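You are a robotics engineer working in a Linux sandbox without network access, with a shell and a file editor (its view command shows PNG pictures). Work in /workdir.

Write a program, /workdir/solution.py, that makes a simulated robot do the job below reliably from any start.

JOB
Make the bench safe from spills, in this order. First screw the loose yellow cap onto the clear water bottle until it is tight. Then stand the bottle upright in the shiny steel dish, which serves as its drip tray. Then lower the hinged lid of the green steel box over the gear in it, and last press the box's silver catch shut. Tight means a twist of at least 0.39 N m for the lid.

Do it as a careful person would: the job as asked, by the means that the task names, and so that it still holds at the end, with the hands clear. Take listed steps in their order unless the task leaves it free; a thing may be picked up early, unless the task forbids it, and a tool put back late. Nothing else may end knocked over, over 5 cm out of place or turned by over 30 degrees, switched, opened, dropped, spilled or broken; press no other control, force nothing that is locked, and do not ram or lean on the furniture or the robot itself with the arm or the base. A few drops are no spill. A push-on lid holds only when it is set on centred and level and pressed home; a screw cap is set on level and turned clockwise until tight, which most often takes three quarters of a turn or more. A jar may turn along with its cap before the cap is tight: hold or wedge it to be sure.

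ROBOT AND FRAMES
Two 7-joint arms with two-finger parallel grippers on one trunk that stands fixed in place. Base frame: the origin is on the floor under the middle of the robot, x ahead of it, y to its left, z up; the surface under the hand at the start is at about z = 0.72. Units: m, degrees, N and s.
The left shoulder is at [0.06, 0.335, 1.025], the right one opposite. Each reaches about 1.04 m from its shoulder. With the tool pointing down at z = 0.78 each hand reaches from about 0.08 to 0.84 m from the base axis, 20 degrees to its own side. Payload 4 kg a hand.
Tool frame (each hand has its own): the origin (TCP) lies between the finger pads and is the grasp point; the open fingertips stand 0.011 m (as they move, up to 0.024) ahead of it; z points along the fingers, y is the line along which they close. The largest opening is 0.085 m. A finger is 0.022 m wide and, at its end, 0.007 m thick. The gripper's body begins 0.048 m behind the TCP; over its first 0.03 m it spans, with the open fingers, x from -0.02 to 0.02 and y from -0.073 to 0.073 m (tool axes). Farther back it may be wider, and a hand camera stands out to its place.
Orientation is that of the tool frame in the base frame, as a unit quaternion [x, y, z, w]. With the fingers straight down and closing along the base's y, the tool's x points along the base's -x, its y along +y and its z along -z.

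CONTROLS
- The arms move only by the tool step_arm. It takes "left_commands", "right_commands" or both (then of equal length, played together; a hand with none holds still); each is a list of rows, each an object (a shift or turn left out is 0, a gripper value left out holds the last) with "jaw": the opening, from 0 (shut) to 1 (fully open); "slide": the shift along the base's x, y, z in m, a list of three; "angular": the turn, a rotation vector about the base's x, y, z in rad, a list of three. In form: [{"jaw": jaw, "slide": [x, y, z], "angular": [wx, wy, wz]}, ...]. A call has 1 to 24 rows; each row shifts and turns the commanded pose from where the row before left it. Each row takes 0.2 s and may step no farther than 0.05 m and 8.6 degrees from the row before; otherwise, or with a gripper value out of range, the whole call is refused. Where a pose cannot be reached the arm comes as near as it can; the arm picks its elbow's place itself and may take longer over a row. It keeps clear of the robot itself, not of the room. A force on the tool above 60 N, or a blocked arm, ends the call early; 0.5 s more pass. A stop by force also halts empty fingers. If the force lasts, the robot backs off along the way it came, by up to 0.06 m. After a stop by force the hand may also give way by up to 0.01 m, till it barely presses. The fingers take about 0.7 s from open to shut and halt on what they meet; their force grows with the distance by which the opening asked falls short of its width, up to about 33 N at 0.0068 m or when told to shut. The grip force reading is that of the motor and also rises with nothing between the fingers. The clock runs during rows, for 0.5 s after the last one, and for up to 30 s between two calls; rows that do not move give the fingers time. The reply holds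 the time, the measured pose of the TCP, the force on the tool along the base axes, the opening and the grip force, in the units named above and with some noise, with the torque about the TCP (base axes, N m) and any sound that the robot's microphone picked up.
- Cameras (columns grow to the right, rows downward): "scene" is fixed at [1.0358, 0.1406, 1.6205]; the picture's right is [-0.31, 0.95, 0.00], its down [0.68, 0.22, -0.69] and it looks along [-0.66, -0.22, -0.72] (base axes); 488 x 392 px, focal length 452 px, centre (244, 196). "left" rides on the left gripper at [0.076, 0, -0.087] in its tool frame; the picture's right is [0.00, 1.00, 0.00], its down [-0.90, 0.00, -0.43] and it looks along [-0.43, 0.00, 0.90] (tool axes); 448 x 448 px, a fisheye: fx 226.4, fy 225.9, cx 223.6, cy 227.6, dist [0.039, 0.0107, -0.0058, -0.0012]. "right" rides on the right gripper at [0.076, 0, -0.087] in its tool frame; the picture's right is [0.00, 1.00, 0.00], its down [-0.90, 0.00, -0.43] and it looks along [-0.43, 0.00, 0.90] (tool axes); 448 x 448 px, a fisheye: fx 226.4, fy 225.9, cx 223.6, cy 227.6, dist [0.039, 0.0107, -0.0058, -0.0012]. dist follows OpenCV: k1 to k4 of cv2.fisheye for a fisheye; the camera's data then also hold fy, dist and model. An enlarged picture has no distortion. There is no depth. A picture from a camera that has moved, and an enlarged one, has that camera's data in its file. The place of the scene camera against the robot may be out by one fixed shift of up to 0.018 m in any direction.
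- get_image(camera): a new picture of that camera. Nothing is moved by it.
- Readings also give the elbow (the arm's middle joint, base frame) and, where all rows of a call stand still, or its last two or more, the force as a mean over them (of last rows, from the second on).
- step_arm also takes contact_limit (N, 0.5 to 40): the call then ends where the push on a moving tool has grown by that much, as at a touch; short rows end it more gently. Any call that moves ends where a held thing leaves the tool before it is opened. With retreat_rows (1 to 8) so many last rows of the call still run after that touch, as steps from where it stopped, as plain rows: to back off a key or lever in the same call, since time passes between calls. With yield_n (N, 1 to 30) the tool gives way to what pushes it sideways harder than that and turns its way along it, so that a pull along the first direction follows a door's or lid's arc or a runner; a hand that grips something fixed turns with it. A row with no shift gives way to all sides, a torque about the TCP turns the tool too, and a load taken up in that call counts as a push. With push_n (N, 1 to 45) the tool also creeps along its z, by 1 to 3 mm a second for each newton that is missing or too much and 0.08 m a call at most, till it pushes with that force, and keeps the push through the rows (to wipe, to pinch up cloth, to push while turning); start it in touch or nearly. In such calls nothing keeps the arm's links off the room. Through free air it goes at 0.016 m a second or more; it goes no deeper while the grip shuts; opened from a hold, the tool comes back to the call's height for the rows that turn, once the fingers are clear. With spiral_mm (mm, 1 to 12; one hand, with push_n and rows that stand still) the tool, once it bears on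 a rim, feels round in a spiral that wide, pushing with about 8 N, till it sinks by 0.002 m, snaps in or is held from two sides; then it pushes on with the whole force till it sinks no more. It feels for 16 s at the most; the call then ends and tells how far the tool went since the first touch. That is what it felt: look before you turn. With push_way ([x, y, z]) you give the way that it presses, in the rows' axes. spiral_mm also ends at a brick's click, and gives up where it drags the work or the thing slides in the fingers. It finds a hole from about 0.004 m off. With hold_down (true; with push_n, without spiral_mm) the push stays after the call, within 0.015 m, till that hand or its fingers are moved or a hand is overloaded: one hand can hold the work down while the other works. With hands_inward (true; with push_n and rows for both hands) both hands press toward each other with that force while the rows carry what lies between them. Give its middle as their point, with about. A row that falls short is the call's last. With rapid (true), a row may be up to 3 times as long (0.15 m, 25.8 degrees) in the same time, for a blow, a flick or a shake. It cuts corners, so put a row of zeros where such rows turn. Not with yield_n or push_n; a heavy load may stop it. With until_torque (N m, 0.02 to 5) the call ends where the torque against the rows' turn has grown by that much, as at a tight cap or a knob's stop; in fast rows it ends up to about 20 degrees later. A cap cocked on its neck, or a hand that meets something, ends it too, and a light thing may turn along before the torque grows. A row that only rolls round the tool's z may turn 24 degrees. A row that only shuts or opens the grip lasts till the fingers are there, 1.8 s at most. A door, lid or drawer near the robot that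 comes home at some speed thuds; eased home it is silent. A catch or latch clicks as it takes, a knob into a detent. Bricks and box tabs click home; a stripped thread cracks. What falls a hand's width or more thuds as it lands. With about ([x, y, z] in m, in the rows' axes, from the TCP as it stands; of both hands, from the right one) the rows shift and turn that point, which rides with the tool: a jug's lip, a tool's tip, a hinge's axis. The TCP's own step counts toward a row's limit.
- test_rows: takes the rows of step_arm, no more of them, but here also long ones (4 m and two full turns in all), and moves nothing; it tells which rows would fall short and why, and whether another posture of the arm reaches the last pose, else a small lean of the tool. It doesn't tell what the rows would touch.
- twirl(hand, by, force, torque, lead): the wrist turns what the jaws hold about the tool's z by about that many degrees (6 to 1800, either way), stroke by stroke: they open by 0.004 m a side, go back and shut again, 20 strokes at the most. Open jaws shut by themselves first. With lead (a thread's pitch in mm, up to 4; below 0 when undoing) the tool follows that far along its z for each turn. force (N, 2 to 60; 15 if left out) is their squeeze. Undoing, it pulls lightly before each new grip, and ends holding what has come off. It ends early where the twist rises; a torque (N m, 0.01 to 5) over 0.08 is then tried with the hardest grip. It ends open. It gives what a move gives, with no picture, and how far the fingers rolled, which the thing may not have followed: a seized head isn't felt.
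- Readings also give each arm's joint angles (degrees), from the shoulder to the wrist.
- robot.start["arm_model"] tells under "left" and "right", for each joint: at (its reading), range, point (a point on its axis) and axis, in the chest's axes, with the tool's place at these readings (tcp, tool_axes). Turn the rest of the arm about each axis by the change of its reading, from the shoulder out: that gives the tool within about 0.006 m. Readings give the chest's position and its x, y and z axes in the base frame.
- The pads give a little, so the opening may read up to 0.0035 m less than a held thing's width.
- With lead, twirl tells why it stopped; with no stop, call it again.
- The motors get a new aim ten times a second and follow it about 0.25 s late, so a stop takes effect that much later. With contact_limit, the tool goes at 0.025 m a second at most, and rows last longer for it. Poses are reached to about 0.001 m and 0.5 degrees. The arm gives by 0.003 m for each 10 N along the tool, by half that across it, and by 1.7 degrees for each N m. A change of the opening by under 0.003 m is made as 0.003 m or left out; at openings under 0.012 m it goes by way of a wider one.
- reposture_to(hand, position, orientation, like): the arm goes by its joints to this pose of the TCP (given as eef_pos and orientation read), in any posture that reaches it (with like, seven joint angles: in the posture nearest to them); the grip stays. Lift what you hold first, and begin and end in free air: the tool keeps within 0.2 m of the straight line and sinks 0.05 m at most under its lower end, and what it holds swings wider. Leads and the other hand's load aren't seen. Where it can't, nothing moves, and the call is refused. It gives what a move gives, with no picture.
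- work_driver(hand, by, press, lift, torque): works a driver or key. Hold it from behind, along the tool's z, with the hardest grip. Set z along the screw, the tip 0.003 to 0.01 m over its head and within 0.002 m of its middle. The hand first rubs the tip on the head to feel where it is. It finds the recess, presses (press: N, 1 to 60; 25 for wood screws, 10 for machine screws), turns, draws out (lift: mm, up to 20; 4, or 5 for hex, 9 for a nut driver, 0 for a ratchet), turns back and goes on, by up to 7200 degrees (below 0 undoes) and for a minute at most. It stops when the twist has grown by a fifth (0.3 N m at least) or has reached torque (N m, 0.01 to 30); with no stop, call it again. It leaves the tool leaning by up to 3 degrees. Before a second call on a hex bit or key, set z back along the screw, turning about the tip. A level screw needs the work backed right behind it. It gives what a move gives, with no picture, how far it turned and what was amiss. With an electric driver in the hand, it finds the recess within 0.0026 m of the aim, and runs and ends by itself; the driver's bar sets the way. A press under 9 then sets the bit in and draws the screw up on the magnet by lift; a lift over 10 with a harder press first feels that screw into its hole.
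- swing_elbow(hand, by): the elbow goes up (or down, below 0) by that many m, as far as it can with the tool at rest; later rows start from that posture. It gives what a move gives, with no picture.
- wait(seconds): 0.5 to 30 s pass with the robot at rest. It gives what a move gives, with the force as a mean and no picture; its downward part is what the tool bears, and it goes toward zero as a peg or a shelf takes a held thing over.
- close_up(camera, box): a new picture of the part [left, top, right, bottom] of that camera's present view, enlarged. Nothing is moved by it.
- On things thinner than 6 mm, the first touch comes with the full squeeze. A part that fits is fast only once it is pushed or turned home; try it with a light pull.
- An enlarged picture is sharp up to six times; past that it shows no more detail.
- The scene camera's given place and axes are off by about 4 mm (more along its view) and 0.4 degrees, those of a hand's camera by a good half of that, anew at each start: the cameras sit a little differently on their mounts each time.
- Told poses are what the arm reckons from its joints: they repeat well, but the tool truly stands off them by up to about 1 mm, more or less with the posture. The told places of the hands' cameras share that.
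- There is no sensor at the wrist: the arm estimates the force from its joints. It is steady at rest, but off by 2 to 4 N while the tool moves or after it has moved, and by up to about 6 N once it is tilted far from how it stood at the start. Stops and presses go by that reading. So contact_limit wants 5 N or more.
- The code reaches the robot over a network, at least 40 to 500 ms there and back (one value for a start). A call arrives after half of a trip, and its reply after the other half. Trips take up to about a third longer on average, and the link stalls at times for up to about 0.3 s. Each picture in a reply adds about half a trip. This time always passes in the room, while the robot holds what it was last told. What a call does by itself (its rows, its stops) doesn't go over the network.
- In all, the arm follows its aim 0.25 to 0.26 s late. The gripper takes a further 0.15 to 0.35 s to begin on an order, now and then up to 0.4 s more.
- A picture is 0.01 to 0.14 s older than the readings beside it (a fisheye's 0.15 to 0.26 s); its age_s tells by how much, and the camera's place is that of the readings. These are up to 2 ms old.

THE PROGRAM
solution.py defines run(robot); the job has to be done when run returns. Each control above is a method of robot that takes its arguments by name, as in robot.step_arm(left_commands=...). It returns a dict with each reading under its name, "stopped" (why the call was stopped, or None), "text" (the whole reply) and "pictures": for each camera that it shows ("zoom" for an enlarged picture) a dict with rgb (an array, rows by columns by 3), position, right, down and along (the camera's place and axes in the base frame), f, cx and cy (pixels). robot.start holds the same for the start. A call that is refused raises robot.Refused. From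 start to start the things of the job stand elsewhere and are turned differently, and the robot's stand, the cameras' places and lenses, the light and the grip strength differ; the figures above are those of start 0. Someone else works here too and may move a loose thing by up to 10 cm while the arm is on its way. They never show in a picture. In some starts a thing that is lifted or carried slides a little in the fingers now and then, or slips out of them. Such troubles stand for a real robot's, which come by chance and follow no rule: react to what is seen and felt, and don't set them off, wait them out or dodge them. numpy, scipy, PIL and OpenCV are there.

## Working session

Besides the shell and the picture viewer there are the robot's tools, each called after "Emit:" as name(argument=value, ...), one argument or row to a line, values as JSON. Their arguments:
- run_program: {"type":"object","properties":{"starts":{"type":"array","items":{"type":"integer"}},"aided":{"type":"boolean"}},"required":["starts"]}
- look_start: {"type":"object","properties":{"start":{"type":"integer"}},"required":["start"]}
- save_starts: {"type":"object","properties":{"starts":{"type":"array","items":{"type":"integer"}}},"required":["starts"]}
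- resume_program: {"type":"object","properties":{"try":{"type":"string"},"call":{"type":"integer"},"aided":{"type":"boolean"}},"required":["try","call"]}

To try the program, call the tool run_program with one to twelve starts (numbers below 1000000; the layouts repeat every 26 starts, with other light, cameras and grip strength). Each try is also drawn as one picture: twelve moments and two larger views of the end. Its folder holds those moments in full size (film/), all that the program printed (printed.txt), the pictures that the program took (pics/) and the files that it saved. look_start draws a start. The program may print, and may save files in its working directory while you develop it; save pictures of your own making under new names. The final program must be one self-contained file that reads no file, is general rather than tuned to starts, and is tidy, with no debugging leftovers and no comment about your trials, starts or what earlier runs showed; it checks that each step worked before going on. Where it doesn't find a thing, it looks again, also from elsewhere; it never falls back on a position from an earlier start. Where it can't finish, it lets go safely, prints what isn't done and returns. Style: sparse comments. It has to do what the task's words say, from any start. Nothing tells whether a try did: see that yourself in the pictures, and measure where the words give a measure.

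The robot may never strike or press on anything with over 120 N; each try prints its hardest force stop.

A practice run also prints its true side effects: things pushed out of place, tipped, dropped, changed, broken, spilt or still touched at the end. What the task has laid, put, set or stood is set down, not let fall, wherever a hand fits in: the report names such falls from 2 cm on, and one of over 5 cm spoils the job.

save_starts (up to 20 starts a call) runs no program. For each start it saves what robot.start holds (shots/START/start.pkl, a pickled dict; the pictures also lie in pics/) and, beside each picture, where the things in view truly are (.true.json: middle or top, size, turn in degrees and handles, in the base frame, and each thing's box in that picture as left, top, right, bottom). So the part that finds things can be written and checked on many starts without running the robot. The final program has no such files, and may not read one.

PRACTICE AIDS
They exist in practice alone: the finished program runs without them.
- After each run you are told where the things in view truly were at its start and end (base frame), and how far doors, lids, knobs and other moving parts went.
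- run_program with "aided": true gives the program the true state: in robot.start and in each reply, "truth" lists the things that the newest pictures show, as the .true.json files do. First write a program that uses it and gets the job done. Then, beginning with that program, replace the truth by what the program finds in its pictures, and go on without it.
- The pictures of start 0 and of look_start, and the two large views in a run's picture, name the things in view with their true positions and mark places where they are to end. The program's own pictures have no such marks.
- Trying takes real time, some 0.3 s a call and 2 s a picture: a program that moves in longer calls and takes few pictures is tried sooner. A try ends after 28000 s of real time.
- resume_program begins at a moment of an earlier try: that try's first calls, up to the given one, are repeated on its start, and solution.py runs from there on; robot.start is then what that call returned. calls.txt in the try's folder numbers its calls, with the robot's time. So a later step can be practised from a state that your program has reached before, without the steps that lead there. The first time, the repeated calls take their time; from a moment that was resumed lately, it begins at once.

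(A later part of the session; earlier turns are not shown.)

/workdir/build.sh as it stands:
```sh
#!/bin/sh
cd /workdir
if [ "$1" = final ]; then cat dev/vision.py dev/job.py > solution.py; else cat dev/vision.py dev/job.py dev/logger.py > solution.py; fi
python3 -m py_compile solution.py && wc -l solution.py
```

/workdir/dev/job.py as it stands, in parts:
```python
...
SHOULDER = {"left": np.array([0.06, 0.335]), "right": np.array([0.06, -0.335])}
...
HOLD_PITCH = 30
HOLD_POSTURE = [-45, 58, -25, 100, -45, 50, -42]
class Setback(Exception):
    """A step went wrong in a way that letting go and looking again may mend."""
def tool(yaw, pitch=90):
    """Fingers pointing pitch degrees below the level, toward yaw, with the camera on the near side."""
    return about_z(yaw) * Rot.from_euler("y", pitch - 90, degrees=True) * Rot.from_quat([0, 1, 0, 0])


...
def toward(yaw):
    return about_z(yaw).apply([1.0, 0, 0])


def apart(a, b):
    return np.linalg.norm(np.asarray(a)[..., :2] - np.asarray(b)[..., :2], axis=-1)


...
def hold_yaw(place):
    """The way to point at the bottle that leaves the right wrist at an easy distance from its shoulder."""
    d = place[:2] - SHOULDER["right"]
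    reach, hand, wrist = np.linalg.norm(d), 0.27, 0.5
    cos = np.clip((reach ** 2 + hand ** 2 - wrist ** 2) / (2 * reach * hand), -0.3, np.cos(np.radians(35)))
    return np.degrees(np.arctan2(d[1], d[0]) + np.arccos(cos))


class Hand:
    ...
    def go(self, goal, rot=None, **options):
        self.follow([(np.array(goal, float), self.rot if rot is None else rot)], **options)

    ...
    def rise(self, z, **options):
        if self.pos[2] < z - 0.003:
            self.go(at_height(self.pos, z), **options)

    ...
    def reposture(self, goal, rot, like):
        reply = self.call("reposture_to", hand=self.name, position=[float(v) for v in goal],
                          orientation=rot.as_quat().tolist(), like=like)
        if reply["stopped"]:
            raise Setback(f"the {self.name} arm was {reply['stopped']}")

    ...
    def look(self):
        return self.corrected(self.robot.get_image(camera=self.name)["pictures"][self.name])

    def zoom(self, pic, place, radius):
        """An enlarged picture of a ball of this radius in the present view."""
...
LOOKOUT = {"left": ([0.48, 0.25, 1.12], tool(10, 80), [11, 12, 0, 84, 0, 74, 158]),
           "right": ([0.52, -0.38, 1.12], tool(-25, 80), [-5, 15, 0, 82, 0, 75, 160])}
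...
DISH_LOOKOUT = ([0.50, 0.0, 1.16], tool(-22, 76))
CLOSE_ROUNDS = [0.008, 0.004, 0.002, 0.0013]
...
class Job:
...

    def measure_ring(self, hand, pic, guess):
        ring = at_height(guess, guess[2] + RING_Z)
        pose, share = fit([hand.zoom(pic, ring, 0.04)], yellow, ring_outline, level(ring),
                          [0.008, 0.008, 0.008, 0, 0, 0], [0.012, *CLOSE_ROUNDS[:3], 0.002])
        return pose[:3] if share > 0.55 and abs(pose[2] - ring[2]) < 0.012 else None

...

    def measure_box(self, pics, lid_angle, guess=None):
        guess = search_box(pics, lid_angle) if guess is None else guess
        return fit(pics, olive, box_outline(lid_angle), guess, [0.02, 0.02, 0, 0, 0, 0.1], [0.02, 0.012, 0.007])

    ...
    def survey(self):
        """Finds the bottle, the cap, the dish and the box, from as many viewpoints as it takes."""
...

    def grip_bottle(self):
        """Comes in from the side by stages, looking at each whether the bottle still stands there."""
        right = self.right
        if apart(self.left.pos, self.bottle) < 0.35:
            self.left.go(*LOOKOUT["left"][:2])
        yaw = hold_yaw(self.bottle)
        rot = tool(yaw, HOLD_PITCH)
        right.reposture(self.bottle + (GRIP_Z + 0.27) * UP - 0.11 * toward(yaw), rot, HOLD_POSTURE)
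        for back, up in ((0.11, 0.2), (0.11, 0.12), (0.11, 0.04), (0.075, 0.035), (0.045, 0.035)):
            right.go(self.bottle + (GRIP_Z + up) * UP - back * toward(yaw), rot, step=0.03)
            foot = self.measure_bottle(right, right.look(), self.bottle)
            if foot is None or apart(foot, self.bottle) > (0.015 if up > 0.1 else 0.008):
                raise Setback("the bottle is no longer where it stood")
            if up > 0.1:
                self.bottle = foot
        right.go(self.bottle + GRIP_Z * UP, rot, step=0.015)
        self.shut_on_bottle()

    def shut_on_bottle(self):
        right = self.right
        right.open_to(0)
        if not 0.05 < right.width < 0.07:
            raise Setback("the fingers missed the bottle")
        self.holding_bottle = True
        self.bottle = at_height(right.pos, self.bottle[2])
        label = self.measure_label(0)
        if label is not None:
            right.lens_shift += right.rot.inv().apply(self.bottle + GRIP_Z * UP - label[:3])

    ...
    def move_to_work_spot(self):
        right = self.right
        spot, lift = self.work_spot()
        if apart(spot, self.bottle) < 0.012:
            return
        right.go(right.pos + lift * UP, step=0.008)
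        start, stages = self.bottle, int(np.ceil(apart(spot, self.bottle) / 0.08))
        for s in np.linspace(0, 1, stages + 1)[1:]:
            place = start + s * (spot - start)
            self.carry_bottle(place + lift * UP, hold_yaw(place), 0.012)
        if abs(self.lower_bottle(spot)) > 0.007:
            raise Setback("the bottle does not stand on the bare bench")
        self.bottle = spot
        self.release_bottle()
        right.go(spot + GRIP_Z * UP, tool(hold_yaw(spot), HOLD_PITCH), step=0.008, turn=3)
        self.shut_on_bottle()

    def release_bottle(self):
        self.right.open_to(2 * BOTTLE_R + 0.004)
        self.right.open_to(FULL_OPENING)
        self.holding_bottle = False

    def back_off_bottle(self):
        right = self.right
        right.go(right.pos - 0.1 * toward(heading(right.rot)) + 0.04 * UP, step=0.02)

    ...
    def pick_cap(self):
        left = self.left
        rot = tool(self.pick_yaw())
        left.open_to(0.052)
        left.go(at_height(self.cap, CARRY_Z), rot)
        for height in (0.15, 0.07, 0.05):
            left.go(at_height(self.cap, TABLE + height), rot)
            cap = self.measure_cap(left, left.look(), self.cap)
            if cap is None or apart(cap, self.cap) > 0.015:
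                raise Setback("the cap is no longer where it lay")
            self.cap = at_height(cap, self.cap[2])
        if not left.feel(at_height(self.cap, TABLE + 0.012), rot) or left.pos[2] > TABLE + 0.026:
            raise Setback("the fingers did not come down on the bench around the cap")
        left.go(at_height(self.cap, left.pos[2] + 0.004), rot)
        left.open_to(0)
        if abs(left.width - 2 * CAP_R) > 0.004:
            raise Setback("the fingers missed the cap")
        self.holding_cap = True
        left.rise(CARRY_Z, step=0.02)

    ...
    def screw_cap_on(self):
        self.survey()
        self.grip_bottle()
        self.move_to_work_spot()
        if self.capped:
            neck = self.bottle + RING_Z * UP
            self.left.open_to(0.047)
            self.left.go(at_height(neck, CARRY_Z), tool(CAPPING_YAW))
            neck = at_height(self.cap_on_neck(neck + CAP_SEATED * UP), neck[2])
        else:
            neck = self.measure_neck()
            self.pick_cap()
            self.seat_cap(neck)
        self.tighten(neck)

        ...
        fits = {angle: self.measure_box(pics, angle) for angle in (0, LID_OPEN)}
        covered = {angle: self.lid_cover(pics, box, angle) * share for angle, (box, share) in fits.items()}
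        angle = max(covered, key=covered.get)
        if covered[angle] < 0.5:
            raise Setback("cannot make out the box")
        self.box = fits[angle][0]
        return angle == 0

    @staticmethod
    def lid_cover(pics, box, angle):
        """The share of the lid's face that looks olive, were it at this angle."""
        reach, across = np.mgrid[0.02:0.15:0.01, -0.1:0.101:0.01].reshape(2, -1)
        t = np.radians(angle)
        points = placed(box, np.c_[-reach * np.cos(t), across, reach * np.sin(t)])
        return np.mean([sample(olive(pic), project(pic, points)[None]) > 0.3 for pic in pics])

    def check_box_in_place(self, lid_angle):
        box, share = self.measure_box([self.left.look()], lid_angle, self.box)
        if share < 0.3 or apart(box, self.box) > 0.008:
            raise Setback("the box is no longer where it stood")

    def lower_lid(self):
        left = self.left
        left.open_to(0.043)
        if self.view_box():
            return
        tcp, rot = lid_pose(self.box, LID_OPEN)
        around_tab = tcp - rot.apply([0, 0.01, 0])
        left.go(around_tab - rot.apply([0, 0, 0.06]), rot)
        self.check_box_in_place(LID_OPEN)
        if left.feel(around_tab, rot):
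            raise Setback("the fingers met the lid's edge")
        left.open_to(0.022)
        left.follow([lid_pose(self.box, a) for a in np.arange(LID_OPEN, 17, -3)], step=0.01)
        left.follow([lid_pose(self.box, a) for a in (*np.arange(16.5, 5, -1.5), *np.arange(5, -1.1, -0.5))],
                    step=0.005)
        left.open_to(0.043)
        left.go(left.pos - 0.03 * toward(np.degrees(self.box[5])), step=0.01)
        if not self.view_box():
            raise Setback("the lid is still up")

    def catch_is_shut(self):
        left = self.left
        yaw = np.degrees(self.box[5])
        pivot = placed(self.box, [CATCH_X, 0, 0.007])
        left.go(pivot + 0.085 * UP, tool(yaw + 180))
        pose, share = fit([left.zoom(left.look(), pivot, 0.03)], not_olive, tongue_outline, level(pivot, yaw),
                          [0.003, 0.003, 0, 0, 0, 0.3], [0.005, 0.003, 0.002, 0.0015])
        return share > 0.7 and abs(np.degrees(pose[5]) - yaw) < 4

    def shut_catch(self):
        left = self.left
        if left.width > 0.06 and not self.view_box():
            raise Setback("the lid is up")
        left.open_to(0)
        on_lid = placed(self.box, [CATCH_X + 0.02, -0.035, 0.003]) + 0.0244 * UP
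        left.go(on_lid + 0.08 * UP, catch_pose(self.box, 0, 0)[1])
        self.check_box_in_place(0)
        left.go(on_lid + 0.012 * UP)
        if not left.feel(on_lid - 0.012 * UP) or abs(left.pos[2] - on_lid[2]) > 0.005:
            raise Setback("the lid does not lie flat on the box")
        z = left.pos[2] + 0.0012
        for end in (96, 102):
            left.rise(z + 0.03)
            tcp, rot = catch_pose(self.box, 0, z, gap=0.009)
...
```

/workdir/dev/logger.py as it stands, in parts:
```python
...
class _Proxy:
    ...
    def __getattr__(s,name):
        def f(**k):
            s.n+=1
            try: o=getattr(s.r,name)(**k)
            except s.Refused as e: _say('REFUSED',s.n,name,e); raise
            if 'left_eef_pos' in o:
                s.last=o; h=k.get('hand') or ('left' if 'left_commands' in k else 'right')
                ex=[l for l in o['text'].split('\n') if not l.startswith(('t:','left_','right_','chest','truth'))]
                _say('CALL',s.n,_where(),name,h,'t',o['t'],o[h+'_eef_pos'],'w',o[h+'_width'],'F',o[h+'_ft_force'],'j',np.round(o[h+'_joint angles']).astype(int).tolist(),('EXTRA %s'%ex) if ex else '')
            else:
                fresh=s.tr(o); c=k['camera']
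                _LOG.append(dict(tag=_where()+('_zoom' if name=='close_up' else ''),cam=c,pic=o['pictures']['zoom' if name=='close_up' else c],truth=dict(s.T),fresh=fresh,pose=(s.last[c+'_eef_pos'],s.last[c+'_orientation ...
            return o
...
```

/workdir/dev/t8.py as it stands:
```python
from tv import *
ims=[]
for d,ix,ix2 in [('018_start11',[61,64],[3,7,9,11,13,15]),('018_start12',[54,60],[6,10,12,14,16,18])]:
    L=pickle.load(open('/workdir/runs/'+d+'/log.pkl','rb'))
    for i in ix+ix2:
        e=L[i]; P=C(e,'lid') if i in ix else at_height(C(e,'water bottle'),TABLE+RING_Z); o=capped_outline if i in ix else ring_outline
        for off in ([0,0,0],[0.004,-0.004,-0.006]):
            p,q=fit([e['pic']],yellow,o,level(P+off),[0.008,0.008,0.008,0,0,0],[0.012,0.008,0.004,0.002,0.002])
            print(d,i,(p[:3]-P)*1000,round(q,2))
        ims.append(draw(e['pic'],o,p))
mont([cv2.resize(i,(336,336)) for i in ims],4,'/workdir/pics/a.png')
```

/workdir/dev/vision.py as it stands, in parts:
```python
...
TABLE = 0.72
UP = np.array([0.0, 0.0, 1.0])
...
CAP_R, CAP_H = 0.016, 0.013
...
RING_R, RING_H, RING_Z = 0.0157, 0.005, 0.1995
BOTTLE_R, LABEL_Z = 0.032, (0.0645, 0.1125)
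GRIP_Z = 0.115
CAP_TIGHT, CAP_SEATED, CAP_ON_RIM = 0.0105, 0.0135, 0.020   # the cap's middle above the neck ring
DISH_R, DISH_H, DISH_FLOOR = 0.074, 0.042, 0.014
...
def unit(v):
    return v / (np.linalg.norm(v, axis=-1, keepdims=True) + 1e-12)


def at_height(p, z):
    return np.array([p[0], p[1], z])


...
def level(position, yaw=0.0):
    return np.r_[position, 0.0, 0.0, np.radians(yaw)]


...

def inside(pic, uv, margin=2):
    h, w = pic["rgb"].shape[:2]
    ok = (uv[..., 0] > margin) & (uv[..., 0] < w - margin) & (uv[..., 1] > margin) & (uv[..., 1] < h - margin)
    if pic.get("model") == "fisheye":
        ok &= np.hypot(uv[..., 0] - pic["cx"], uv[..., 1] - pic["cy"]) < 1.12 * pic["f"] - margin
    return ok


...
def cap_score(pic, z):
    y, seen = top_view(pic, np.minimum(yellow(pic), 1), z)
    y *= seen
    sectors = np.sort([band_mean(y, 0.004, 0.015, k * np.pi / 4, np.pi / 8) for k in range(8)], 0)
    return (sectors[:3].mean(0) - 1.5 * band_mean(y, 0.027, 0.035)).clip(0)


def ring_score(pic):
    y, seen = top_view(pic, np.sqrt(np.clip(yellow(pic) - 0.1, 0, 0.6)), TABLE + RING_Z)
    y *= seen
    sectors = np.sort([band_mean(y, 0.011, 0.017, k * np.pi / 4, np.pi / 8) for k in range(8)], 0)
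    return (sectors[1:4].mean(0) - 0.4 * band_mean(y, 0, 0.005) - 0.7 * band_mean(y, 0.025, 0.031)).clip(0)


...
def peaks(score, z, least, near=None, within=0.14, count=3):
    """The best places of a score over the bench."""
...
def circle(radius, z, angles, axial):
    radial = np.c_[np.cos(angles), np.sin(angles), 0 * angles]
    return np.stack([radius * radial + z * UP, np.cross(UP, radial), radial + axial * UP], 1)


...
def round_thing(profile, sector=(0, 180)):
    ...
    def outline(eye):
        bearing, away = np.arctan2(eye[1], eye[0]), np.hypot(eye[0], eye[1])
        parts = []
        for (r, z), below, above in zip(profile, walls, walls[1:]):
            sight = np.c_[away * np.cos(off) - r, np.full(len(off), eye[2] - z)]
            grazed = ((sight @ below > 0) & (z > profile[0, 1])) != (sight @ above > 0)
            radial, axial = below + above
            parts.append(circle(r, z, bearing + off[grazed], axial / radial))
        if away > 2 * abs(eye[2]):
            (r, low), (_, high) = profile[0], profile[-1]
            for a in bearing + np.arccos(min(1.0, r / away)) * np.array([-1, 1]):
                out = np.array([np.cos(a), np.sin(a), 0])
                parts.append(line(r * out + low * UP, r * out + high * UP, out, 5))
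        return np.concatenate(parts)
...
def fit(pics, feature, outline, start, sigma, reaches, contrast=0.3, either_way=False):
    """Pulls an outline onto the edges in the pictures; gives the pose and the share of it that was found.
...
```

View /workdir/pics/a.png

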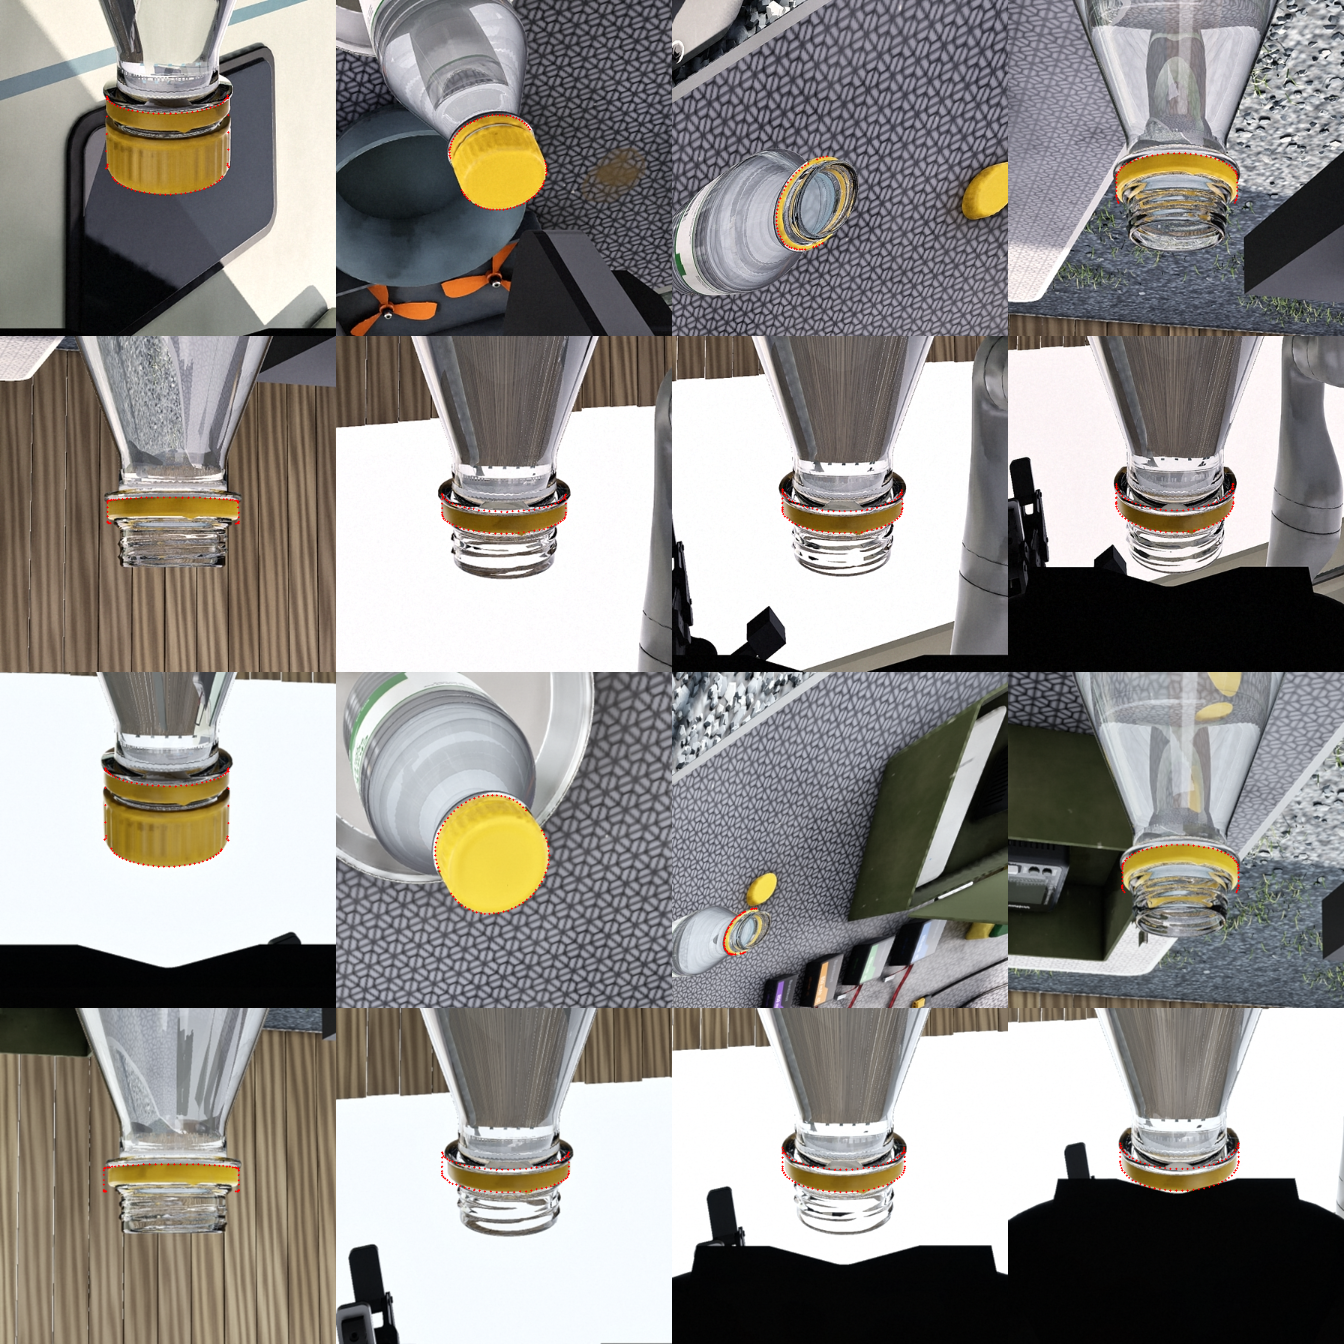

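```bash
cd /workdir; python3 - <<'E'
s=open('dev/vision.py').read()
old=s[s.index("        for (r, z), below, above in zip(profile, walls, walls[1:]):"):s.index("        if away > 2 * abs(eye[2]):")]
new='''        for (r, z), below, above in zip(profile, walls, walls[1:]):
            if z > profile[0, 1] or eye[2] > z:
                sight = np.c_[away * np.cos(off) - r, np.full(len(off), eye[2] - z)]
                radial, axial = below + above
                parts.append(circle(r, z, bearing + off[(sight @ below > 0) != (sight @ above > 0)], axial / radial))
'''
s=s.replace(old,new)
s=s.replace('''def inside(pic, uv, margin=2):''','''def on_plane(pic, point, z):
    """Where the line of sight through a point meets the height z."""
    sight = point - pic["position"]
    return pic["position"] + sight * (z - pic["position"][2]) / sight[2]


def inside(pic, uv, margin=2):''')
open('dev/vision.py','w').write(s)

s=open('dev/job.py').read()
a=s.index("    def measure_ring(self"); b=s.index("    def measure_box(self")
s=s[:a]+'''    @staticmethod
    def measure_yellow(hand, pic, guess, outline, least):
        pose, share = fit([hand.zoom(pic, guess, 0.04)], yellow, outline, level(guess),
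                          [0.008, 0.008, 0.008, 0, 0, 0], [0.012, *CLOSE_ROUNDS[:3], 0.002])
        return pose[:3] if share > least and abs(pose[2] - guess[2]) < 0.022 else None

    def measure_cap(self, hand, pic, guess):
        cap = self.measure_yellow(hand, pic, guess, cap_outline, 0.7)
        return None if cap is None else on_plane(pic, cap, guess[2])

    def bottle_top(self, foot):
        """Where the bottle shows yellow: its neck ring, or the cap over that."""
        return foot + (RING_Z + CAP_TIGHT * self.capped) * UP

    def measure_top(self, hand, pic, foot):
        return self.measure_yellow(hand, pic, self.bottle_top(foot), capped_outline if self.capped else ring_outline, 0.55)

    def measure_bottle(self, hand, pic, foot):
        """The foot of the upright bottle near this guess, from a picture taken above it."""
        top = self.measure_top(hand, pic, foot)
        return None if top is None else at_height(on_plane(pic, top, self.bottle_top(foot)[2]), foot[2])

    def bottle_stands(self, play):
        """Whether the right camera, from the side, sees the bottle's top within this play of its place."""
        pic = self.right.look()
        top = self.measure_top(self.right, pic, self.bottle)
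        if top is None:
            return False
        off, sight = top - self.bottle_top(self.bottle), unit(top - pic["position"])
        return np.linalg.norm(np.cross(off, sight)) < play and abs(off @ sight) < play + 0.016

    def search_bottle(self, hand, pic):
        for self.capped in (True, False):
            score = cap_score(pic, self.bottle_top(TABLE * UP)[2]) - 0.5 if self.capped else ring_score(pic)
            for guess in peaks(score, TABLE, 0.17):
                foot = self.measure_bottle(hand, pic, guess) if apart(guess, pic["position"]) < 0.5 else None
                if foot is not None:
                    return foot
        return None

    def search_cap(self, hand, pic):
        z = TABLE + CAP_H / 2
        for guess in peaks(cap_score(pic, z), z, 0.7):
            cap = self.measure_cap(hand, pic, guess)
            if cap is not None:
                return cap
        return None

'''+s[b:]

a=s.index("    def grip_bottle(self"); b=s.index("    def shut_on_bottle(self")
s=s[:a]+'''    def locate_bottle(self):
        """A close look from above, with the bottle's top in the middle of the picture."""
        right = self.right
        if apart(self.left.pos, self.bottle) < 0.35:
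            self.left.go(*LOOKOUT["left"][:2])
        if apart(self.bottle, self.dish) < DISH_R - BOTTLE_R:
            self.bottle = at_height(self.bottle, self.dish[2])
        rot = tool(np.degrees(np.arctan2(*(self.bottle[:2] - SHOULDER["right"])[::-1])) - 15, 70)
        right.go(self.bottle_top(self.bottle) - rot.apply([0, 0, 0.1]), rot)
        pic = right.look()
        foot = self.measure_bottle(right, pic, self.bottle)
        if foot is None:
            raise Setback("the bottle is no longer where it stood")
        self.bottle = foot
        right.rise(1.1)

    def grip_bottle(self):
        """Comes in from the side by stages, looking at each whether the bottle still stands there."""
        right = self.right
        yaw = hold_yaw(self.bottle)
        rot = tool(yaw, HOLD_PITCH)
        right.reposture(self.bottle + (GRIP_Z + 0.27) * UP - 0.11 * toward(yaw), rot, HOLD_POSTURE)
        for back, up in ((0.11, 0.16), (0.11, 0.05), (0.075, 0.045), (0.048, 0.045)):
            right.go(self.bottle + (GRIP_Z + up) * UP - back * toward(yaw), rot, step=0.03)
            if not self.bottle_stands(0.009):
                raise Setback("the bottle is no longer where it stood")
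        right.go(self.bottle + GRIP_Z * UP, rot, step=0.015)
        self.shut_on_bottle()

'''+s[b:]
s=s.replace('''        self.survey()
        self.grip_bottle()
        self.move_to_work_spot()
''','''        self.survey()
        self.locate_bottle()
        self.grip_bottle()
        self.move_to_work_spot()
''')
s=s.replace('''            self.survey()
            self.grip_bottle()
        left.go(*DISH_LOOKOUT)
''','''            self.survey()
            self.locate_bottle()
            if apart(self.bottle, self.dish) < 0.022:
                return
            self.grip_bottle()
        left.go(*DISH_LOOKOUT)
''')
s=s.replace('''        self.release_bottle()
        self.back_off_bottle()
        foot = self.measure_bottle(right, right.look(), self.dish)
        right.rise(1.05)
        if foot is None or apart(foot, self.dish) > 0.022:
            raise Setback("the bottle does not stand upright in the dish")
''','''        self.bottle = self.dish
        self.release_bottle()
        self.back_off_bottle()
        stands = self.bottle_stands(0.015)
        right.rise(1.05)
        if not stands:
            raise Setback("the bottle does not stand upright in the dish")
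''')
s=s.replace("            self.cap = at_height(cap, self.cap[2])\n","            self.cap = cap\n")
open('dev/job.py','w').write(s)
s=open('dev/logger.py').read()
s=s.replace("if not l.startswith(('t:','left_','right_','chest','truth'))","if not l.startswith(('t:','left_','right_','chest','truth')) and 'joints allow' not in l")
open('dev/logger.py','w').write(s)
E
cd dev; python3 t8.py; cd ..; ./build.sh
```

```text
018_start11 61 [2.6 1.1 3.2] 0.93
018_start11 61 [2.1 0.5 2.9] 0.91
018_start11 64 [ 1.1 -1.2  2.1] 1.0
018_start11 64 [ 1.4 -1.2  1.7] 1.0
018_start11 3 [ 1.1 -1.5  1.1] 1.0
018_start11 3 [ 1.1 -1.  -0.3] 1.0
018_start11 7 [0.9 0.3 1.2] 0.96
018_start11 7 [ 1.1 -0.3  1.4] 0.96
018_start11 9 [0.6 0.3 2. ] 0.77
018_start11 9 [ 0.8 -0.6  2.1] 0.77
018_start11 11 [0.1 2.6 2.3] 0.86
018_start11 11 [0.9 0.3 1.4] 0.86
018_start11 13 [0.3 1.9 2. ] 0.89
018_start11 13 [ 1.2 -0.6  0.8] 0.91
018_start11 15 [0.6 1.3 2.2] 0.82
018_start11 15 [ 1.7 -1.7  0.5] 0.82
018_start12 54 [ 1.5 12.1  0.2] 0.86
018_start12 54 [ 1.   9.  -1.2] 0.82
018_start12 60 [ 4.4 -0.6 -7. ] 1.0
018_start12 60 [ 4.4 -0.6 -7.1] 1.0
018_start12 6 [ 2.9 -4.  -2.9] 0.98
018_start12 6 [ 3.2 -2.9 -4.7] 0.95
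018_start12 10 [-0.7  7.2  1.5] 0.85
018_start12 10 [-0.6  6.8  1.7] 0.85
018_start12 12 [-1.7  8.6  0.1] 0.77
018_start12 12 [0.7 1.9 0.7] 0.65
018_start12 14 [-1.1  7.3 -2. ] 0.73
018_start12 14 [ 1.5 -0.5 -4.6] 0.64
018_start12 16 [-1.7  8.6 -1.7] 0.7
018_start12 16 [ 0.3  2.5 -4.4] 0.66
018_start12 18 [-2.2  9.8 -1.3] 0.75
018_start12 18 [-0.4  3.5 -4.7] 0.64
1102 solution.py
```

Emit:
run_program(
  starts=[12,13,14],
  aided=true,
)

```text
start 12: the program ran to its end; ended at 279 s after 162 calls; force stops 0; side effects: none; picture: runs/019_start12/film.png
truly, at the start (base frame, m): water bottle middle [0.481, -0.151, 0.826], turned -3.0 degrees; steel parts dish middle [0.545, -0.306, 0.741], turned -61.0 degrees; battery box lid middle [0.596, 0.251, 0.87], turned to 105.0 degrees (shut 0.0, open 105.0); battery box catch middle [0.403, 0.246, 0.799], turned to 90.0 degrees (shut 0.0, open 90.0); green steel battery box middle [0.484, 0.25, 0.757], turned -90.0 degrees; black dual charger middle [0.488, 0.3, 0.739], turned -90.0 degrees; power bank middle [0.492, 0.19, 0.731], turned -90.0 degrees
truly, at the end (base frame, m): water bottle middle [0.544, -0.307, 0.84], turned -26.0 degrees; steel parts dish middle [0.545, -0.306, 0.741], turned -61.0 degrees; battery box lid middle [0.489, 0.253, 0.792], turned to -0.0 degrees (shut 0.0, open 105.0); battery box catch middle [0.408, 0.253, 0.799], turned to -0.0 degrees (shut 0.0, open 90.0); lid middle [0.544, -0.307, 0.944], turned 139.0 degrees; green steel battery box middle [0.485, 0.252, 0.757], turned -91.0 degrees; hex key middle [0.65, -0.48, 0.722], turned 0.0 degrees; kitchen scale middle [0.43, -0.6, 0.729], turned -90.0 degrees; blue flight battery middle [0.651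, 0.228, 0.733], turned 3.0 degrees; cross screwdriver middle [0.705, -0.58, 0.735], turned -92.0 degrees; sponge middle [0.635, 0.35, 0.736]; green flight battery middle [0.651, 0.162, 0.733], turned -2.0 degrees; mug middle [0.635, 0.46, 0.767], turned 30.0 degrees; orange flight battery middle [0.651, 0.098, 0.733], turned 1.0 degrees; grey wash bowl middle [0.813, -0.385, 0.747], turned -90.0 degrees
truly, parts that move: battery box lid turns from 0 (shut) to 105 (open) degrees: 105 at the start, -0 to 105 on the way, -0 at the end; battery box catch turns from 0 (shut) to 90 (open) degrees: 90 at the start, -0 to 90 on the way, -0 at the end; dual charger current roller turns from 0 (shut) to 360 (open) degrees: -0 at the start, -0 to -0 on the way, -0 at the end; dual charger start key slides from 0 (shut) to 2 (open) mm: -0 at the start, -0 to -0 on the way, -0 at the end; dual charger store key slides from 0 (shut) to 2 (open) mm: -0 at the start, -0 to -0 on the way, -0 at the end; kitchen scale tare button slides from 0 (shut) to 2 (open) mm: -0 at the start, -0 to -0 on the way, -0 at the end; power station switch turns from -18 (shut) to 18 (open) degrees: -18 at the start, -18 to -18 on the way, -18 at the end
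Done: the bottle is capped and in its dish, the box is shut and latched.

start 13: the program ran to its end; ended at 256 s after 163 calls; force stops 0; side effects: none; picture: runs/019_start13/film.png
truly, at the start (base frame, m): water bottle middle [0.756, -0.148, 0.826], turned 115.0 degrees; steel parts dish middle [0.523, -0.307, 0.741], turned 165.0 degrees; battery box lid middle [0.646, 0.301, 0.87], turned to 105.0 degrees (shut 0.0, open 105.0); battery box catch middle [0.453, 0.296, 0.799], turned to 90.0 degrees (shut 0.0, open 90.0); kitchen scale tare button middle [0.394, -0.605, 0.739], slid to -0.0 (shut 0.0, open 0.002); kitchen scale middle [0.48, -0.55, 0.729], turned -90.0 degrees; pliers middle [0.667, -0.582, 0.728], turned -85.0 degrees; dual charger current roller middle [0.552, 0.312, 0.754], turned to -0.0 degrees (shut 0.0, open 360.0); green steel battery box middle [0.534, 0.3, 0.757], turned -90.0 degrees; power bank middle [0.542, 0.24, 0.731], turned -90.0 degrees; black dual charger middle [0.538, 0.35, 0.739], turned -90.0 degrees
truly, at the end (base frame, m): water bottle middle [0.521, -0.308, 0.84], turned 148.0 degrees; steel parts dish middle [0.523, -0.307, 0.741], turned 165.0 degrees; battery box lid middle [0.538, 0.301, 0.792], turned to -0.0 degrees (shut 0.0, open 105.0); battery box catch middle [0.457, 0.3, 0.799], turned to -0.0 degrees (shut 0.0, open 90.0); lid middle [0.521, -0.308, 0.944], turned 150.0 degrees; green steel battery box middle [0.534, 0.3, 0.757], turned -90.0 degrees; kitchen scale middle [0.48, -0.55, 0.729], turned -90.0 degrees; hex key middle [0.7, -0.43, 0.722], turned 0.0 degrees; pliers middle [0.667, -0.582, 0.728], turned -85.0 degrees; blue flight battery middle [0.701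, 0.278, 0.733], turned 3.0 degrees; sponge middle [0.685, 0.4, 0.736]; green flight battery middle [0.701, 0.212, 0.733], turned -2.0 degrees; cross screwdriver middle [0.755, -0.53, 0.735], turned -92.0 degrees; mug middle [0.685, 0.51, 0.767], turned 30.0 degrees; orange flight battery middle [0.701, 0.148, 0.733], turned 1.0 degrees; nut driver middle [0.8, -0.535, 0.735], turned -87.0 degrees
truly, parts that move: battery box lid turns from 0 (shut) to 105 (open) degrees: 105 at the start, -0 to 105 on the way, -0 at the end; battery box catch turns from 0 (shut) to 90 (open) degrees: 90 at the start, -0 to 90 on the way, -0 at the end; kitchen scale tare button slides from 0 (shut) to 2 (open) mm: -0 at the start, -0 to -0 on the way, -0 at the end; dual charger current roller turns from 0 (shut) to 360 (open) degrees: -0 at the start, -0 to -0 on the way, -0 at the end; dual charger store key slides from 0 (shut) to 2 (open) mm: -0 at the start, -0 to -0 on the way, -0 at the end; dual charger start key slides from 0 (shut) to 2 (open) mm: -0 at the start, -0 to -0 on the way, -0 at the end; dual charger right socket slides from 0 (shut) to 0 (open) mm: -0 at the start, -0 to -0 on the way, -0 at the end; dual charger left socket slides from 0 (shut) to 0 (open) mm: -0 at the start, -0 to -0 on the way, -0 at the end
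Done: the bottle is capped and in its dish, the box is shut and latched.

start 14: the program ran to its end; ended at 251 s after 160 calls; force stops 0; side effects: none; picture: runs/019_start14/film.png
truly, at the start (base frame, m): water bottle middle [0.645, -0.125, 0.826], turned 162.0 degrees; steel parts dish middle [0.475, -0.301, 0.741], turned -132.0 degrees; battery box lid middle [0.646, 0.251, 0.87], turned to 105.0 degrees (shut 0.0, open 105.0); battery box catch middle [0.453, 0.246, 0.799], turned to 90.0 degrees (shut 0.0, open 90.0); lid middle [0.52, 0.0, 0.726], turned -90.0 degrees; purple flight battery middle [0.701, 0.032, 0.733], turned -4.0 degrees; green steel battery box middle [0.534, 0.25, 0.757], turned -90.0 degrees; black dual charger middle [0.538, 0.3, 0.739], turned -90.0 degrees; power bank middle [0.542, 0.19, 0.731], turned -90.0 degrees
truly, at the end (base frame, m): water bottle middle [0.474, -0.298, 0.84], turned -171.0 degrees; steel parts dish middle [0.475, -0.301, 0.741], turned -132.0 degrees; battery box lid middle [0.54, 0.254, 0.792], turned to -0.0 degrees (shut 0.0, open 105.0); battery box catch middle [0.458, 0.254, 0.799], turned to 2.5 degrees (shut 0.0, open 90.0); lid middle [0.474, -0.298, 0.944], turned 175.0 degrees; green steel battery box middle [0.535, 0.253, 0.757], turned -91.0 degrees; kitchen scale middle [0.48, -0.6, 0.729], turned -90.0 degrees; blue flight battery middle [0.701, 0.228, 0.733], turned 3.0 degrees; sponge middle [0.685, 0.35, 0.736]; green flight battery middle [0.701, 0.162, 0.733], turned -2.0 degrees; mug middle [0.685, 0.46, 0.767], turned 30.0 degrees; kitchen scale tare button middle [0.394, -0.655, 0.739], slid to -0.0 (shut 0.0, open 0.002); orange flight battery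 middle [0.701, 0.098, 0.733], turned 1.0 degrees
truly, parts that move: battery box lid turns from 0 (shut) to 105 (open) degrees: 105 at the start, -0 to 105 on the way, -0 at the end; battery box catch turns from 0 (shut) to 90 (open) degrees: 90 at the start, -0 to 90 on the way, 2.5 at the end; dual charger current roller turns from 0 (shut) to 360 (open) degrees: -0 at the start, -0 to -0 on the way, -0 at the end; dual charger store key slides from 0 (shut) to 2 (open) mm: -0 at the start, -0 to -0 on the way, -0 at the end; dual charger start key slides from 0 (shut) to 2 (open) mm: -0 at the start, -0 to -0 on the way, -0 at the end; dual charger right socket slides from 0 (shut) to 0 (open) mm: -0 at the start, -0 to -0 on the way, -0 at the end; battery checker socket slides from 0 (shut) to 0 (open) mm: -0 at the start, -0 to -0 on the way, -0 at the end; dual charger power inlet slides from 0 (shut) to 0 (open) mm: -0 at the start, -0 to -0 on the way, -0 at the end
Done: the bottle is capped and in its dish, the box is shut and latched.
```

```bash
cd /workdir; for s in 14 12; do echo == $s; awk '/release_bottle/{f=NR} {l[NR]=$0} END{for(i=f;i<=NR;i++)print l[i]}' runs/019_start$s/dev.txt | cut -c1-260; done
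```

```text
== 14
CALL 120 release_bottle step_arm right t 171.5 [0.4736, -0.2952, 0.8493] w 0.0852 F [-0.4, -1.2, 1.7] j [-31, 54, -6, 95, -43, 76, -29] 
CALL 121 back_off_bottle step_arm right t 173.3 [0.4856, -0.3945, 0.8892] w 0.0852 F [-0.6, -1.9, 0.1] j [-37, 54, -3, 81, -38, 92, -33] 
TRUE water bottle [474.0, -298.0, 840.0, 0.0]
TRUE lid [474.0, -298.0, 944.0, 0.0]
FIT bottle_stands/measure_top 61 yellow [ 0.4725 -0.2908  0.9469] d [-1.5  5.2  2.9] rot [0. 0. 0.] q 0.89
CALL 124 stand_in_dish step_arm right t 175.3 [0.4854, -0.3942, 1.0511] w 0.0852 F [1.1, -1.5, 0.7] j [-38, 41, -4, 74, -40, 107, -46] 
CALL 125 lower_lid step_arm left t 176.9 [0.4996, 0.0006, 1.1597] w 0.0432 F [0.7, 0.5, 1.3] j [24, 26, -28, 57, 18, 87, 155] 
CALL 126 view_box step_arm left t 180.7 [0.5399, 0.3276, 1.0287] w 0.0428 F [-0.1, 0.9, 0.9] j [-1, 24, -2, 78, 1, 77, 89] 
CALL 128 view_box step_arm left t 186.1 [0.5396, 0.1728, 1.0323] w 0.0432 F [0.6, 0.8, 0.2] j [39, 30, 36, 74, -18, 82, -94] 
FIT view_box/measure_box 63 olive [0.6233 0.2499 0.79  ] d [7.3 3.9 0. ] rot [0. 0. 0.] q 0.60
FIT view_box/measure_box 63 olive [0.6229 0.2508 0.79  ] d [-3.1  4.8  0. ] rot [ 0.   0.  -0.1] q 0.75
CALL 130 lower_lid step_arm left t 188.9 [0.6674, 0.3469, 1.0262] w 0.0432 F [-0.4, -0.1, -0.2] j [5, 45, 32, 47, -32, 94, -75] 
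FIT check_box_in_place/measure_box 64 olive [0.6264 0.252  0.79  ] d [3.5 1.2 0. ] rot [ 0.   0.  -0.1] q 0.71
CALL 132 lower_lid step_arm left t 194.5 [0.6694, 0.3376, 0.9779] w 0.0428 F [0.0, 1.1, 0.4] j [7, 46, 31, 55, -32, 86, -74] 
CALL 133 lower_lid step_arm left t 196.3 [0.6701, 0.3346, 0.9661] w 0.0432 F [0.5, 0.4, 0.8] j [7, 46, 31, 56, -32, 84, -73] 
CALL 134 lower_lid step_arm left t 197.7 [0.6708, 0.3353, 0.9662] w 0.022 F [-0.4, 0.3, 1.0] j [7, 46, 31, 56, -32, 84, -73] 
CALL 135 lower_lid step_arm left t 203.2 [0.4865, 0.3359, 0.9055] w 0.022 F [1.2, -0.7, -0.7] j [-25, 39, 11, 104, -53, 75, 17] 
CALL 136 lower_lid step_arm left t 205.0 [0.4566, 0.3345, 0.8581] w 0.022 F [0.3, -0.1, 0.5] j [-32, 45, 6, 109, -54, 71, 46] 
CALL 137 lower_lid step_arm left t 209.8 [0.444, 0.3349, 0.8007] w 0.022 F [1.1, -0.4, 0.4] j [-36, 53, 1, 111, -55, 64, 76] 
CALL 138 lower_lid step_arm left t 211.3 [0.444, 0.335, 0.8007] w 0.0432 F [1.0, -0.4, 0.4] j [-36, 53, 1, 111, -55, 64, 76] 
CALL 139 lower_lid step_arm left t 212.6 [0.4131, 0.3354, 0.8003] w 0.0432 F [2.5, -0.6, 1.5] j [-39, 52, 1, 116, -55, 62, 80] 
CALL 140 view_box step_arm left t 215.2 [0.4139, 0.3348, 1.0295] w 0.0432 F [1.4, 0.5, 0.1] j [-38, 23, 2, 108, -46, 86, 51] 
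CALL 141 view_box step_arm left t 220.3 [0.5415, 0.1751, 1.03] w 0.0432 F [0.7, 1.3, 0.5] j [28, 28, 18, 74, -8, 80, -101] 
TRUE battery box lid [539.0, 251.0, 792.0, -0.0]
CALL 143 view_box step_arm left t 225.7 [0.5413, 0.3267, 1.0303] w 0.0432 F [0.2, -0.7, 1.2] j [-12, 26, -19, 78, 8, 78, 83] 
FIT view_box/measure_box 66 olive [0.622  0.2522 0.79  ] d [2.  0.2 0. ] rot [ 0.   0.  -0.2] q 0.68
FIT view_box/measure_box 66 olive [0.6215 0.2479 0.79  ] d [ 1.5 -4.1  0. ] rot [ 0.   0.  -0.2] q 0.35
CALL 145 shut_catch step_arm left t 228.1 [0.5412, 0.3264, 1.0306] w 0.0 F [-0.2, -0.6, 1.5] j [-12, 26, -19, 78, 8, 78, 82] 
CALL 146 shut_catch step_arm left t 229.7 [0.4725, 0.2181, 0.8967] w 0.0 F [0.4, 0.3, 0.7] j [1, 27, -20, 103, 12, 52, 64] 
FIT check_box_in_place/measure_box 67 olive [0.6217 0.2472 0.79  ] d [-0.4 -4.9  0. ] rot [ 0.   0.  -0.1] q 0.59
CALL 148 shut_catch step_arm left t 230.8 [0.4738, 0.2172, 0.83] w 0.0 F [-0.5, -0.7, 1.6] j [3, 34, -18, 107, 15, 41, 61] 
CALL 149 shut_catch step_arm left t 233.4 [0.4728, 0.2181, 0.8174] w 0.0 F [0.9, 0.2, 2.0] j [3, 35, -17, 108, 16, 39, 61] EXTRA ["stopped in row 10 (left hand): the force on the tool changed by as much as was asked; the commanded pose now lies on the row's li
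CALL 150 shut_catch step_arm left t 234.2 [0.473, 0.2181, 0.8488] w 0.0 F [-0.1, 0.5, 1.6] j [2, 32, -18, 106, 14, 44, 62] 
CALL 151 shut_catch step_arm left t 235.2 [0.4325, 0.2346, 0.8483] w 0.0 F [-0.4, 1.6, 1.6] j [0, 28, -19, 114, 14, 41, 62] 
CALL 152 shut_catch step_arm left t 238.8 [0.4326, 0.2342, 0.8182] w 0.0 F [0.0, 0.6, 1.1] j [2, 32, -17, 116, 16, 35, 60] 
CALL 153 shut_catch step_arm left t 244.2 [0.4688, 0.2383, 0.819] w 0.0 F [-2.1, -2.4, 0.0] j [15, 33, 4, 110, -4, 37, 2] 
CALL 154 shut_catch step_arm left t 245.6 [0.4733, 0.2442, 0.8212] w 0.0 F [-1.4, -1.2, 7.0] j [18, 33, 9, 110, -8, 38, -10] 
CALL 155 shut_catch step_arm left t 246.7 [0.4733, 0.2362, 0.8186] w 0.0 F [-0.4, 0.5, 0.6] j [19, 33, 9, 109, -8, 38, -11] 
CALL 156 shut_catch step_arm left t 247.9 [0.4732, 0.2366, 0.859] w 0.0 F [-0.4, -1.0, -0.6] j [20, 29, 10, 107, -6, 44, -12] 
CALL 157 catch_is_shut step_arm left t 248.6 [0.4523, 0.2527, 0.8821] w 0.0 F [0.2, 1.0, 0.8] j [17, 24, 8, 110, -5, 46, -6] 
TRUE battery box lid [540.0, 254.0, 792.0, -0.0]
TRUE battery box catch [458.0, 254.0, 799.0, 2.5]
TRUE green steel battery box [535.0, 253.0, 757.0, 0.0]
FIT catch_is_shut 69 not_olive [0.4558 0.2537 0.797 ] d [2.8 0.9 0. ] rot [ 0.   0.  -2.9] q 1.00
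CALL 160 shut_catch step_arm left t 250.7 [0.4526, 0.2528, 1.0501] w 0.0 F [-0.7, 0.2, 1.0] j [18, 13, 9, 91, -2, 76, -8] 
PRINT Done: the bottle is capped and in its dish, the box is shut and latched.
== 12
CALL 122 release_bottle step_arm right t 194.2 [0.5445, -0.3072, 0.8495] w 0.0852 F [0.7, 0.0, 3.9] j [-42, 56, -21, 95, -45, 62, -39] 
CALL 123 back_off_bottle step_arm right t 196.1 [0.5264, -0.4062, 0.8892] w 0.0852 F [1.1, 0.8, 2.1] j [-49, 55, -18, 86, -39, 77, -43] 
TRUE water bottle [544.0, -307.0, 840.0, 0.0]
TRUE lid [544.0, -307.0, 944.0, 0.0]
FIT bottle_stands/measure_top 63 yellow [ 0.5449 -0.3018  0.9461] d [0.9 6.2 2.1] rot [0. 0. 0.] q 0.91
CALL 126 stand_in_dish step_arm right t 198.8 [0.5269, -0.4053, 1.051] w 0.0852 F [1.0, 1.3, 2.1] j [-50, 41, -20, 79, -41, 91, -57] 
CALL 127 lower_lid step_arm left t 200.5 [0.5002, 0.0008, 1.1602] w 0.0432 F [0.5, 0.2, -1.3] j [24, 26, -28, 57, 18, 87, 154] 
CALL 128 view_box step_arm left t 204.5 [0.4902, 0.3227, 1.0307] w 0.0432 F [0.9, 0.7, -1.0] j [-1, 18, -3, 88, 1, 74, 89] 
CALL 130 view_box step_arm left t 210.2 [0.4903, 0.1707, 1.0309] w 0.0432 F [1.4, 2.8, -1.1] j [39, 22, 28, 84, -10, 77, -101] 
FIT view_box/measure_box 65 olive [0.5715 0.2475 0.79  ] d [5.5 3.5 0. ] rot [0. 0. 0.] q 0.64
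FIT view_box/measure_box 65 olive [0.5723 0.2479 0.79  ] d [-3.7  3.9  0. ] rot [0.  0.  0.5] q 0.70
CALL 132 lower_lid step_arm left t 213.3 [0.6158, 0.3448, 1.0264] w 0.0432 F [0.9, 0.7, -0.1] j [6, 36, 27, 63, -25, 86, -74] 
FIT check_box_in_place/measure_box 66 olive [0.5735 0.2523 0.79  ] d [1.3 4.4 0. ] rot [ 0.   0.  -0.6] q 0.76
CALL 134 lower_lid step_arm left t 219.2 [0.6183, 0.3343, 0.9805] w 0.0432 F [1.4, 1.0, 0.9] j [8, 37, 26, 69, -26, 78, -74] 
CALL 135 lower_lid step_arm left t 221.3 [0.6188, 0.3319, 0.9669] w 0.0432 F [2.1, 0.5, 0.2] j [8, 38, 26, 71, -26, 76, -74] 
CALL 136 lower_lid step_arm left t 222.8 [0.6187, 0.3319, 0.9673] w 0.0224 F [1.6, 0.0, 0.0] j [8, 37, 26, 72, -26, 75, -74] 
CALL 137 lower_lid step_arm left t 228.4 [0.435, 0.3322, 0.9057] w 0.0224 F [2.1, 1.0, -1.0] j [-30, 35, 8, 114, -51, 71, 22] 
CALL 138 lower_lid step_arm left t 230.3 [0.4058, 0.3307, 0.8588] w 0.0224 F [1.6, 3.0, -1.3] j [-37, 42, 3, 118, -52, 67, 52] 
CALL 139 lower_lid step_arm left t 235.5 [0.3918, 0.3308, 0.8004] w 0.0224 F [-0.2, 1.4, -0.1] j [-43, 51, -2, 119, -53, 59, 81] 
CALL 140 lower_lid step_arm left t 236.8 [0.3918, 0.3307, 0.8003] w 0.0432 F [-0.1, 1.4, -0.1] j [-43, 51, -2, 119, -53, 59, 81] 
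CALL 141 lower_lid step_arm left t 238.3 [0.3618, 0.33, 0.8009] w 0.0432 F [2.3, 2.2, -1.8] j [-46, 51, -2, 124, -52, 57, 85] 
CALL 142 view_box step_arm left t 240.2 [0.3617, 0.3302, 1.0299] w 0.0432 F [0.7, 2.0, -3.2] j [-45, 18, 0, 116, -43, 86, 54] 
CALL 143 view_box step_arm left t 245.0 [0.4917, 0.1711, 1.0294] w 0.0432 F [1.2, 1.8, 0.2] j [6, 23, -21, 82, 8, 76, -117] 
TRUE battery box lid [488.0, 251.0, 792.0, -0.0]
CALL 145 view_box step_arm left t 250.7 [0.4914, 0.3233, 1.0294] w 0.0432 F [0.5, -0.3, -1.7] j [-39, 31, -64, 87, 28, 80, 64] 
FIT view_box/measure_box 68 olive [0.5715 0.2516 0.79  ] d [-0.5 -0.4  0. ] rot [0. 0. 0.] q 0.61
FIT view_box/measure_box 68 olive [0.5705 0.2488 0.79  ] d [-1.5 -3.2  0. ] rot [ 0.   0.  -0.6] q 0.30
CALL 147 shut_catch step_arm left t 253.4 [0.4913, 0.3233, 1.0293] w 0.0 F [0.3, -0.3, -1.6] j [-39, 31, -64, 87, 28, 80, 64] 
CALL 148 shut_catch step_arm left t 255.3 [0.4221, 0.2161, 0.8973] w 0.0 F [1.9, 1.1, -0.1] j [-22, 32, -57, 110, 33, 55, 40] 
FIT check_box_in_place/measure_box 69 olive [0.5714 0.2462 0.79  ] d [-0.2 -5.4  0. ] rot [ 0.  0. -0.] q 0.55
CALL 150 shut_catch step_arm left t 256.9 [0.4228, 0.2167, 0.8299] w 0.0 F [1.5, 1.6, 0.0] j [-17, 39, -50, 115, 42, 46, 32] 
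CALL 151 shut_catch step_arm left t 259.4 [0.4225, 0.2173, 0.8176] w 0.0 F [2.3, 0.5, 1.6] j [-16, 40, -48, 116, 44, 44, 30] EXTRA ["stopped in row 9 (left hand): the force on the tool changed by as much as was asked; the commanded pose now lies on the row's l
CALL 152 shut_catch step_arm left t 260.5 [0.423, 0.2172, 0.8488] w 0.0 F [1.2, 1.5, -2.2] j [-19, 37, -52, 114, 40, 48, 34] 
CALL 153 shut_catch step_arm left t 261.6 [0.3821, 0.2336, 0.8491] w 0.0 F [2.5, -0.4, -1.0] j [-22, 32, -53, 122, 39, 44, 33] 
CALL 154 shut_catch step_arm left t 265.6 [0.3826, 0.2335, 0.8186] w 0.0 F [1.3, 0.0, 1.2] j [-18, 36, -49, 124, 44, 40, 30] 
CALL 155 shut_catch step_arm left t 271.1 [0.419, 0.238, 0.8187] w 0.0 F [-1.2, -3.7, -1.1] j [-4, 32, -25, 118, 23, 35, -31] 
CALL 156 shut_catch step_arm left t 272.5 [0.4223, 0.2414, 0.8192] w 0.0 F [-0.8, -4.6, 1.5] j [-4, 31, -23, 118, 21, 34, -40] 
CALL 157 shut_catch step_arm left t 273.9 [0.4227, 0.2347, 0.8189] w 0.0 F [1.5, 1.7, -1.3] j [-2, 32, -23, 118, 21, 35, -41] 
CALL 158 shut_catch step_arm left t 274.9 [0.4224, 0.2343, 0.8588] w 0.0 F [2.9, 0.9, -2.2] j [-5, 27, -26, 115, 17, 42, -38] 
CALL 159 catch_is_shut step_arm left t 276.6 [0.4024, 0.2521, 0.8813] w 0.0 F [1.6, 0.9, -0.7] j [-10, 22, -29, 117, 16, 45, -29] 
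TRUE battery box lid [489.0, 253.0, 792.0, -0.0]
TRUE battery box catch [408.0, 253.0, 799.0, -0.0]
TRUE green steel battery box [485.0, 252.0, 757.0, 0.0]
FIT catch_is_shut 71 not_olive [0.405  0.2514 0.797 ] d [ 2.4 -0.1  0. ] rot [ 0.   0.  -0.7] q 1.00
CALL 162 shut_catch step_arm left t 279.1 [0.4021, 0.2518, 1.0493] w 0.0 F [1.2, -0.3, -1.5] j [-14, 9, -32, 98, 5, 75, -18] 
PRINT Done: the bottle is capped and in its dish, the box is shut and latched.
```

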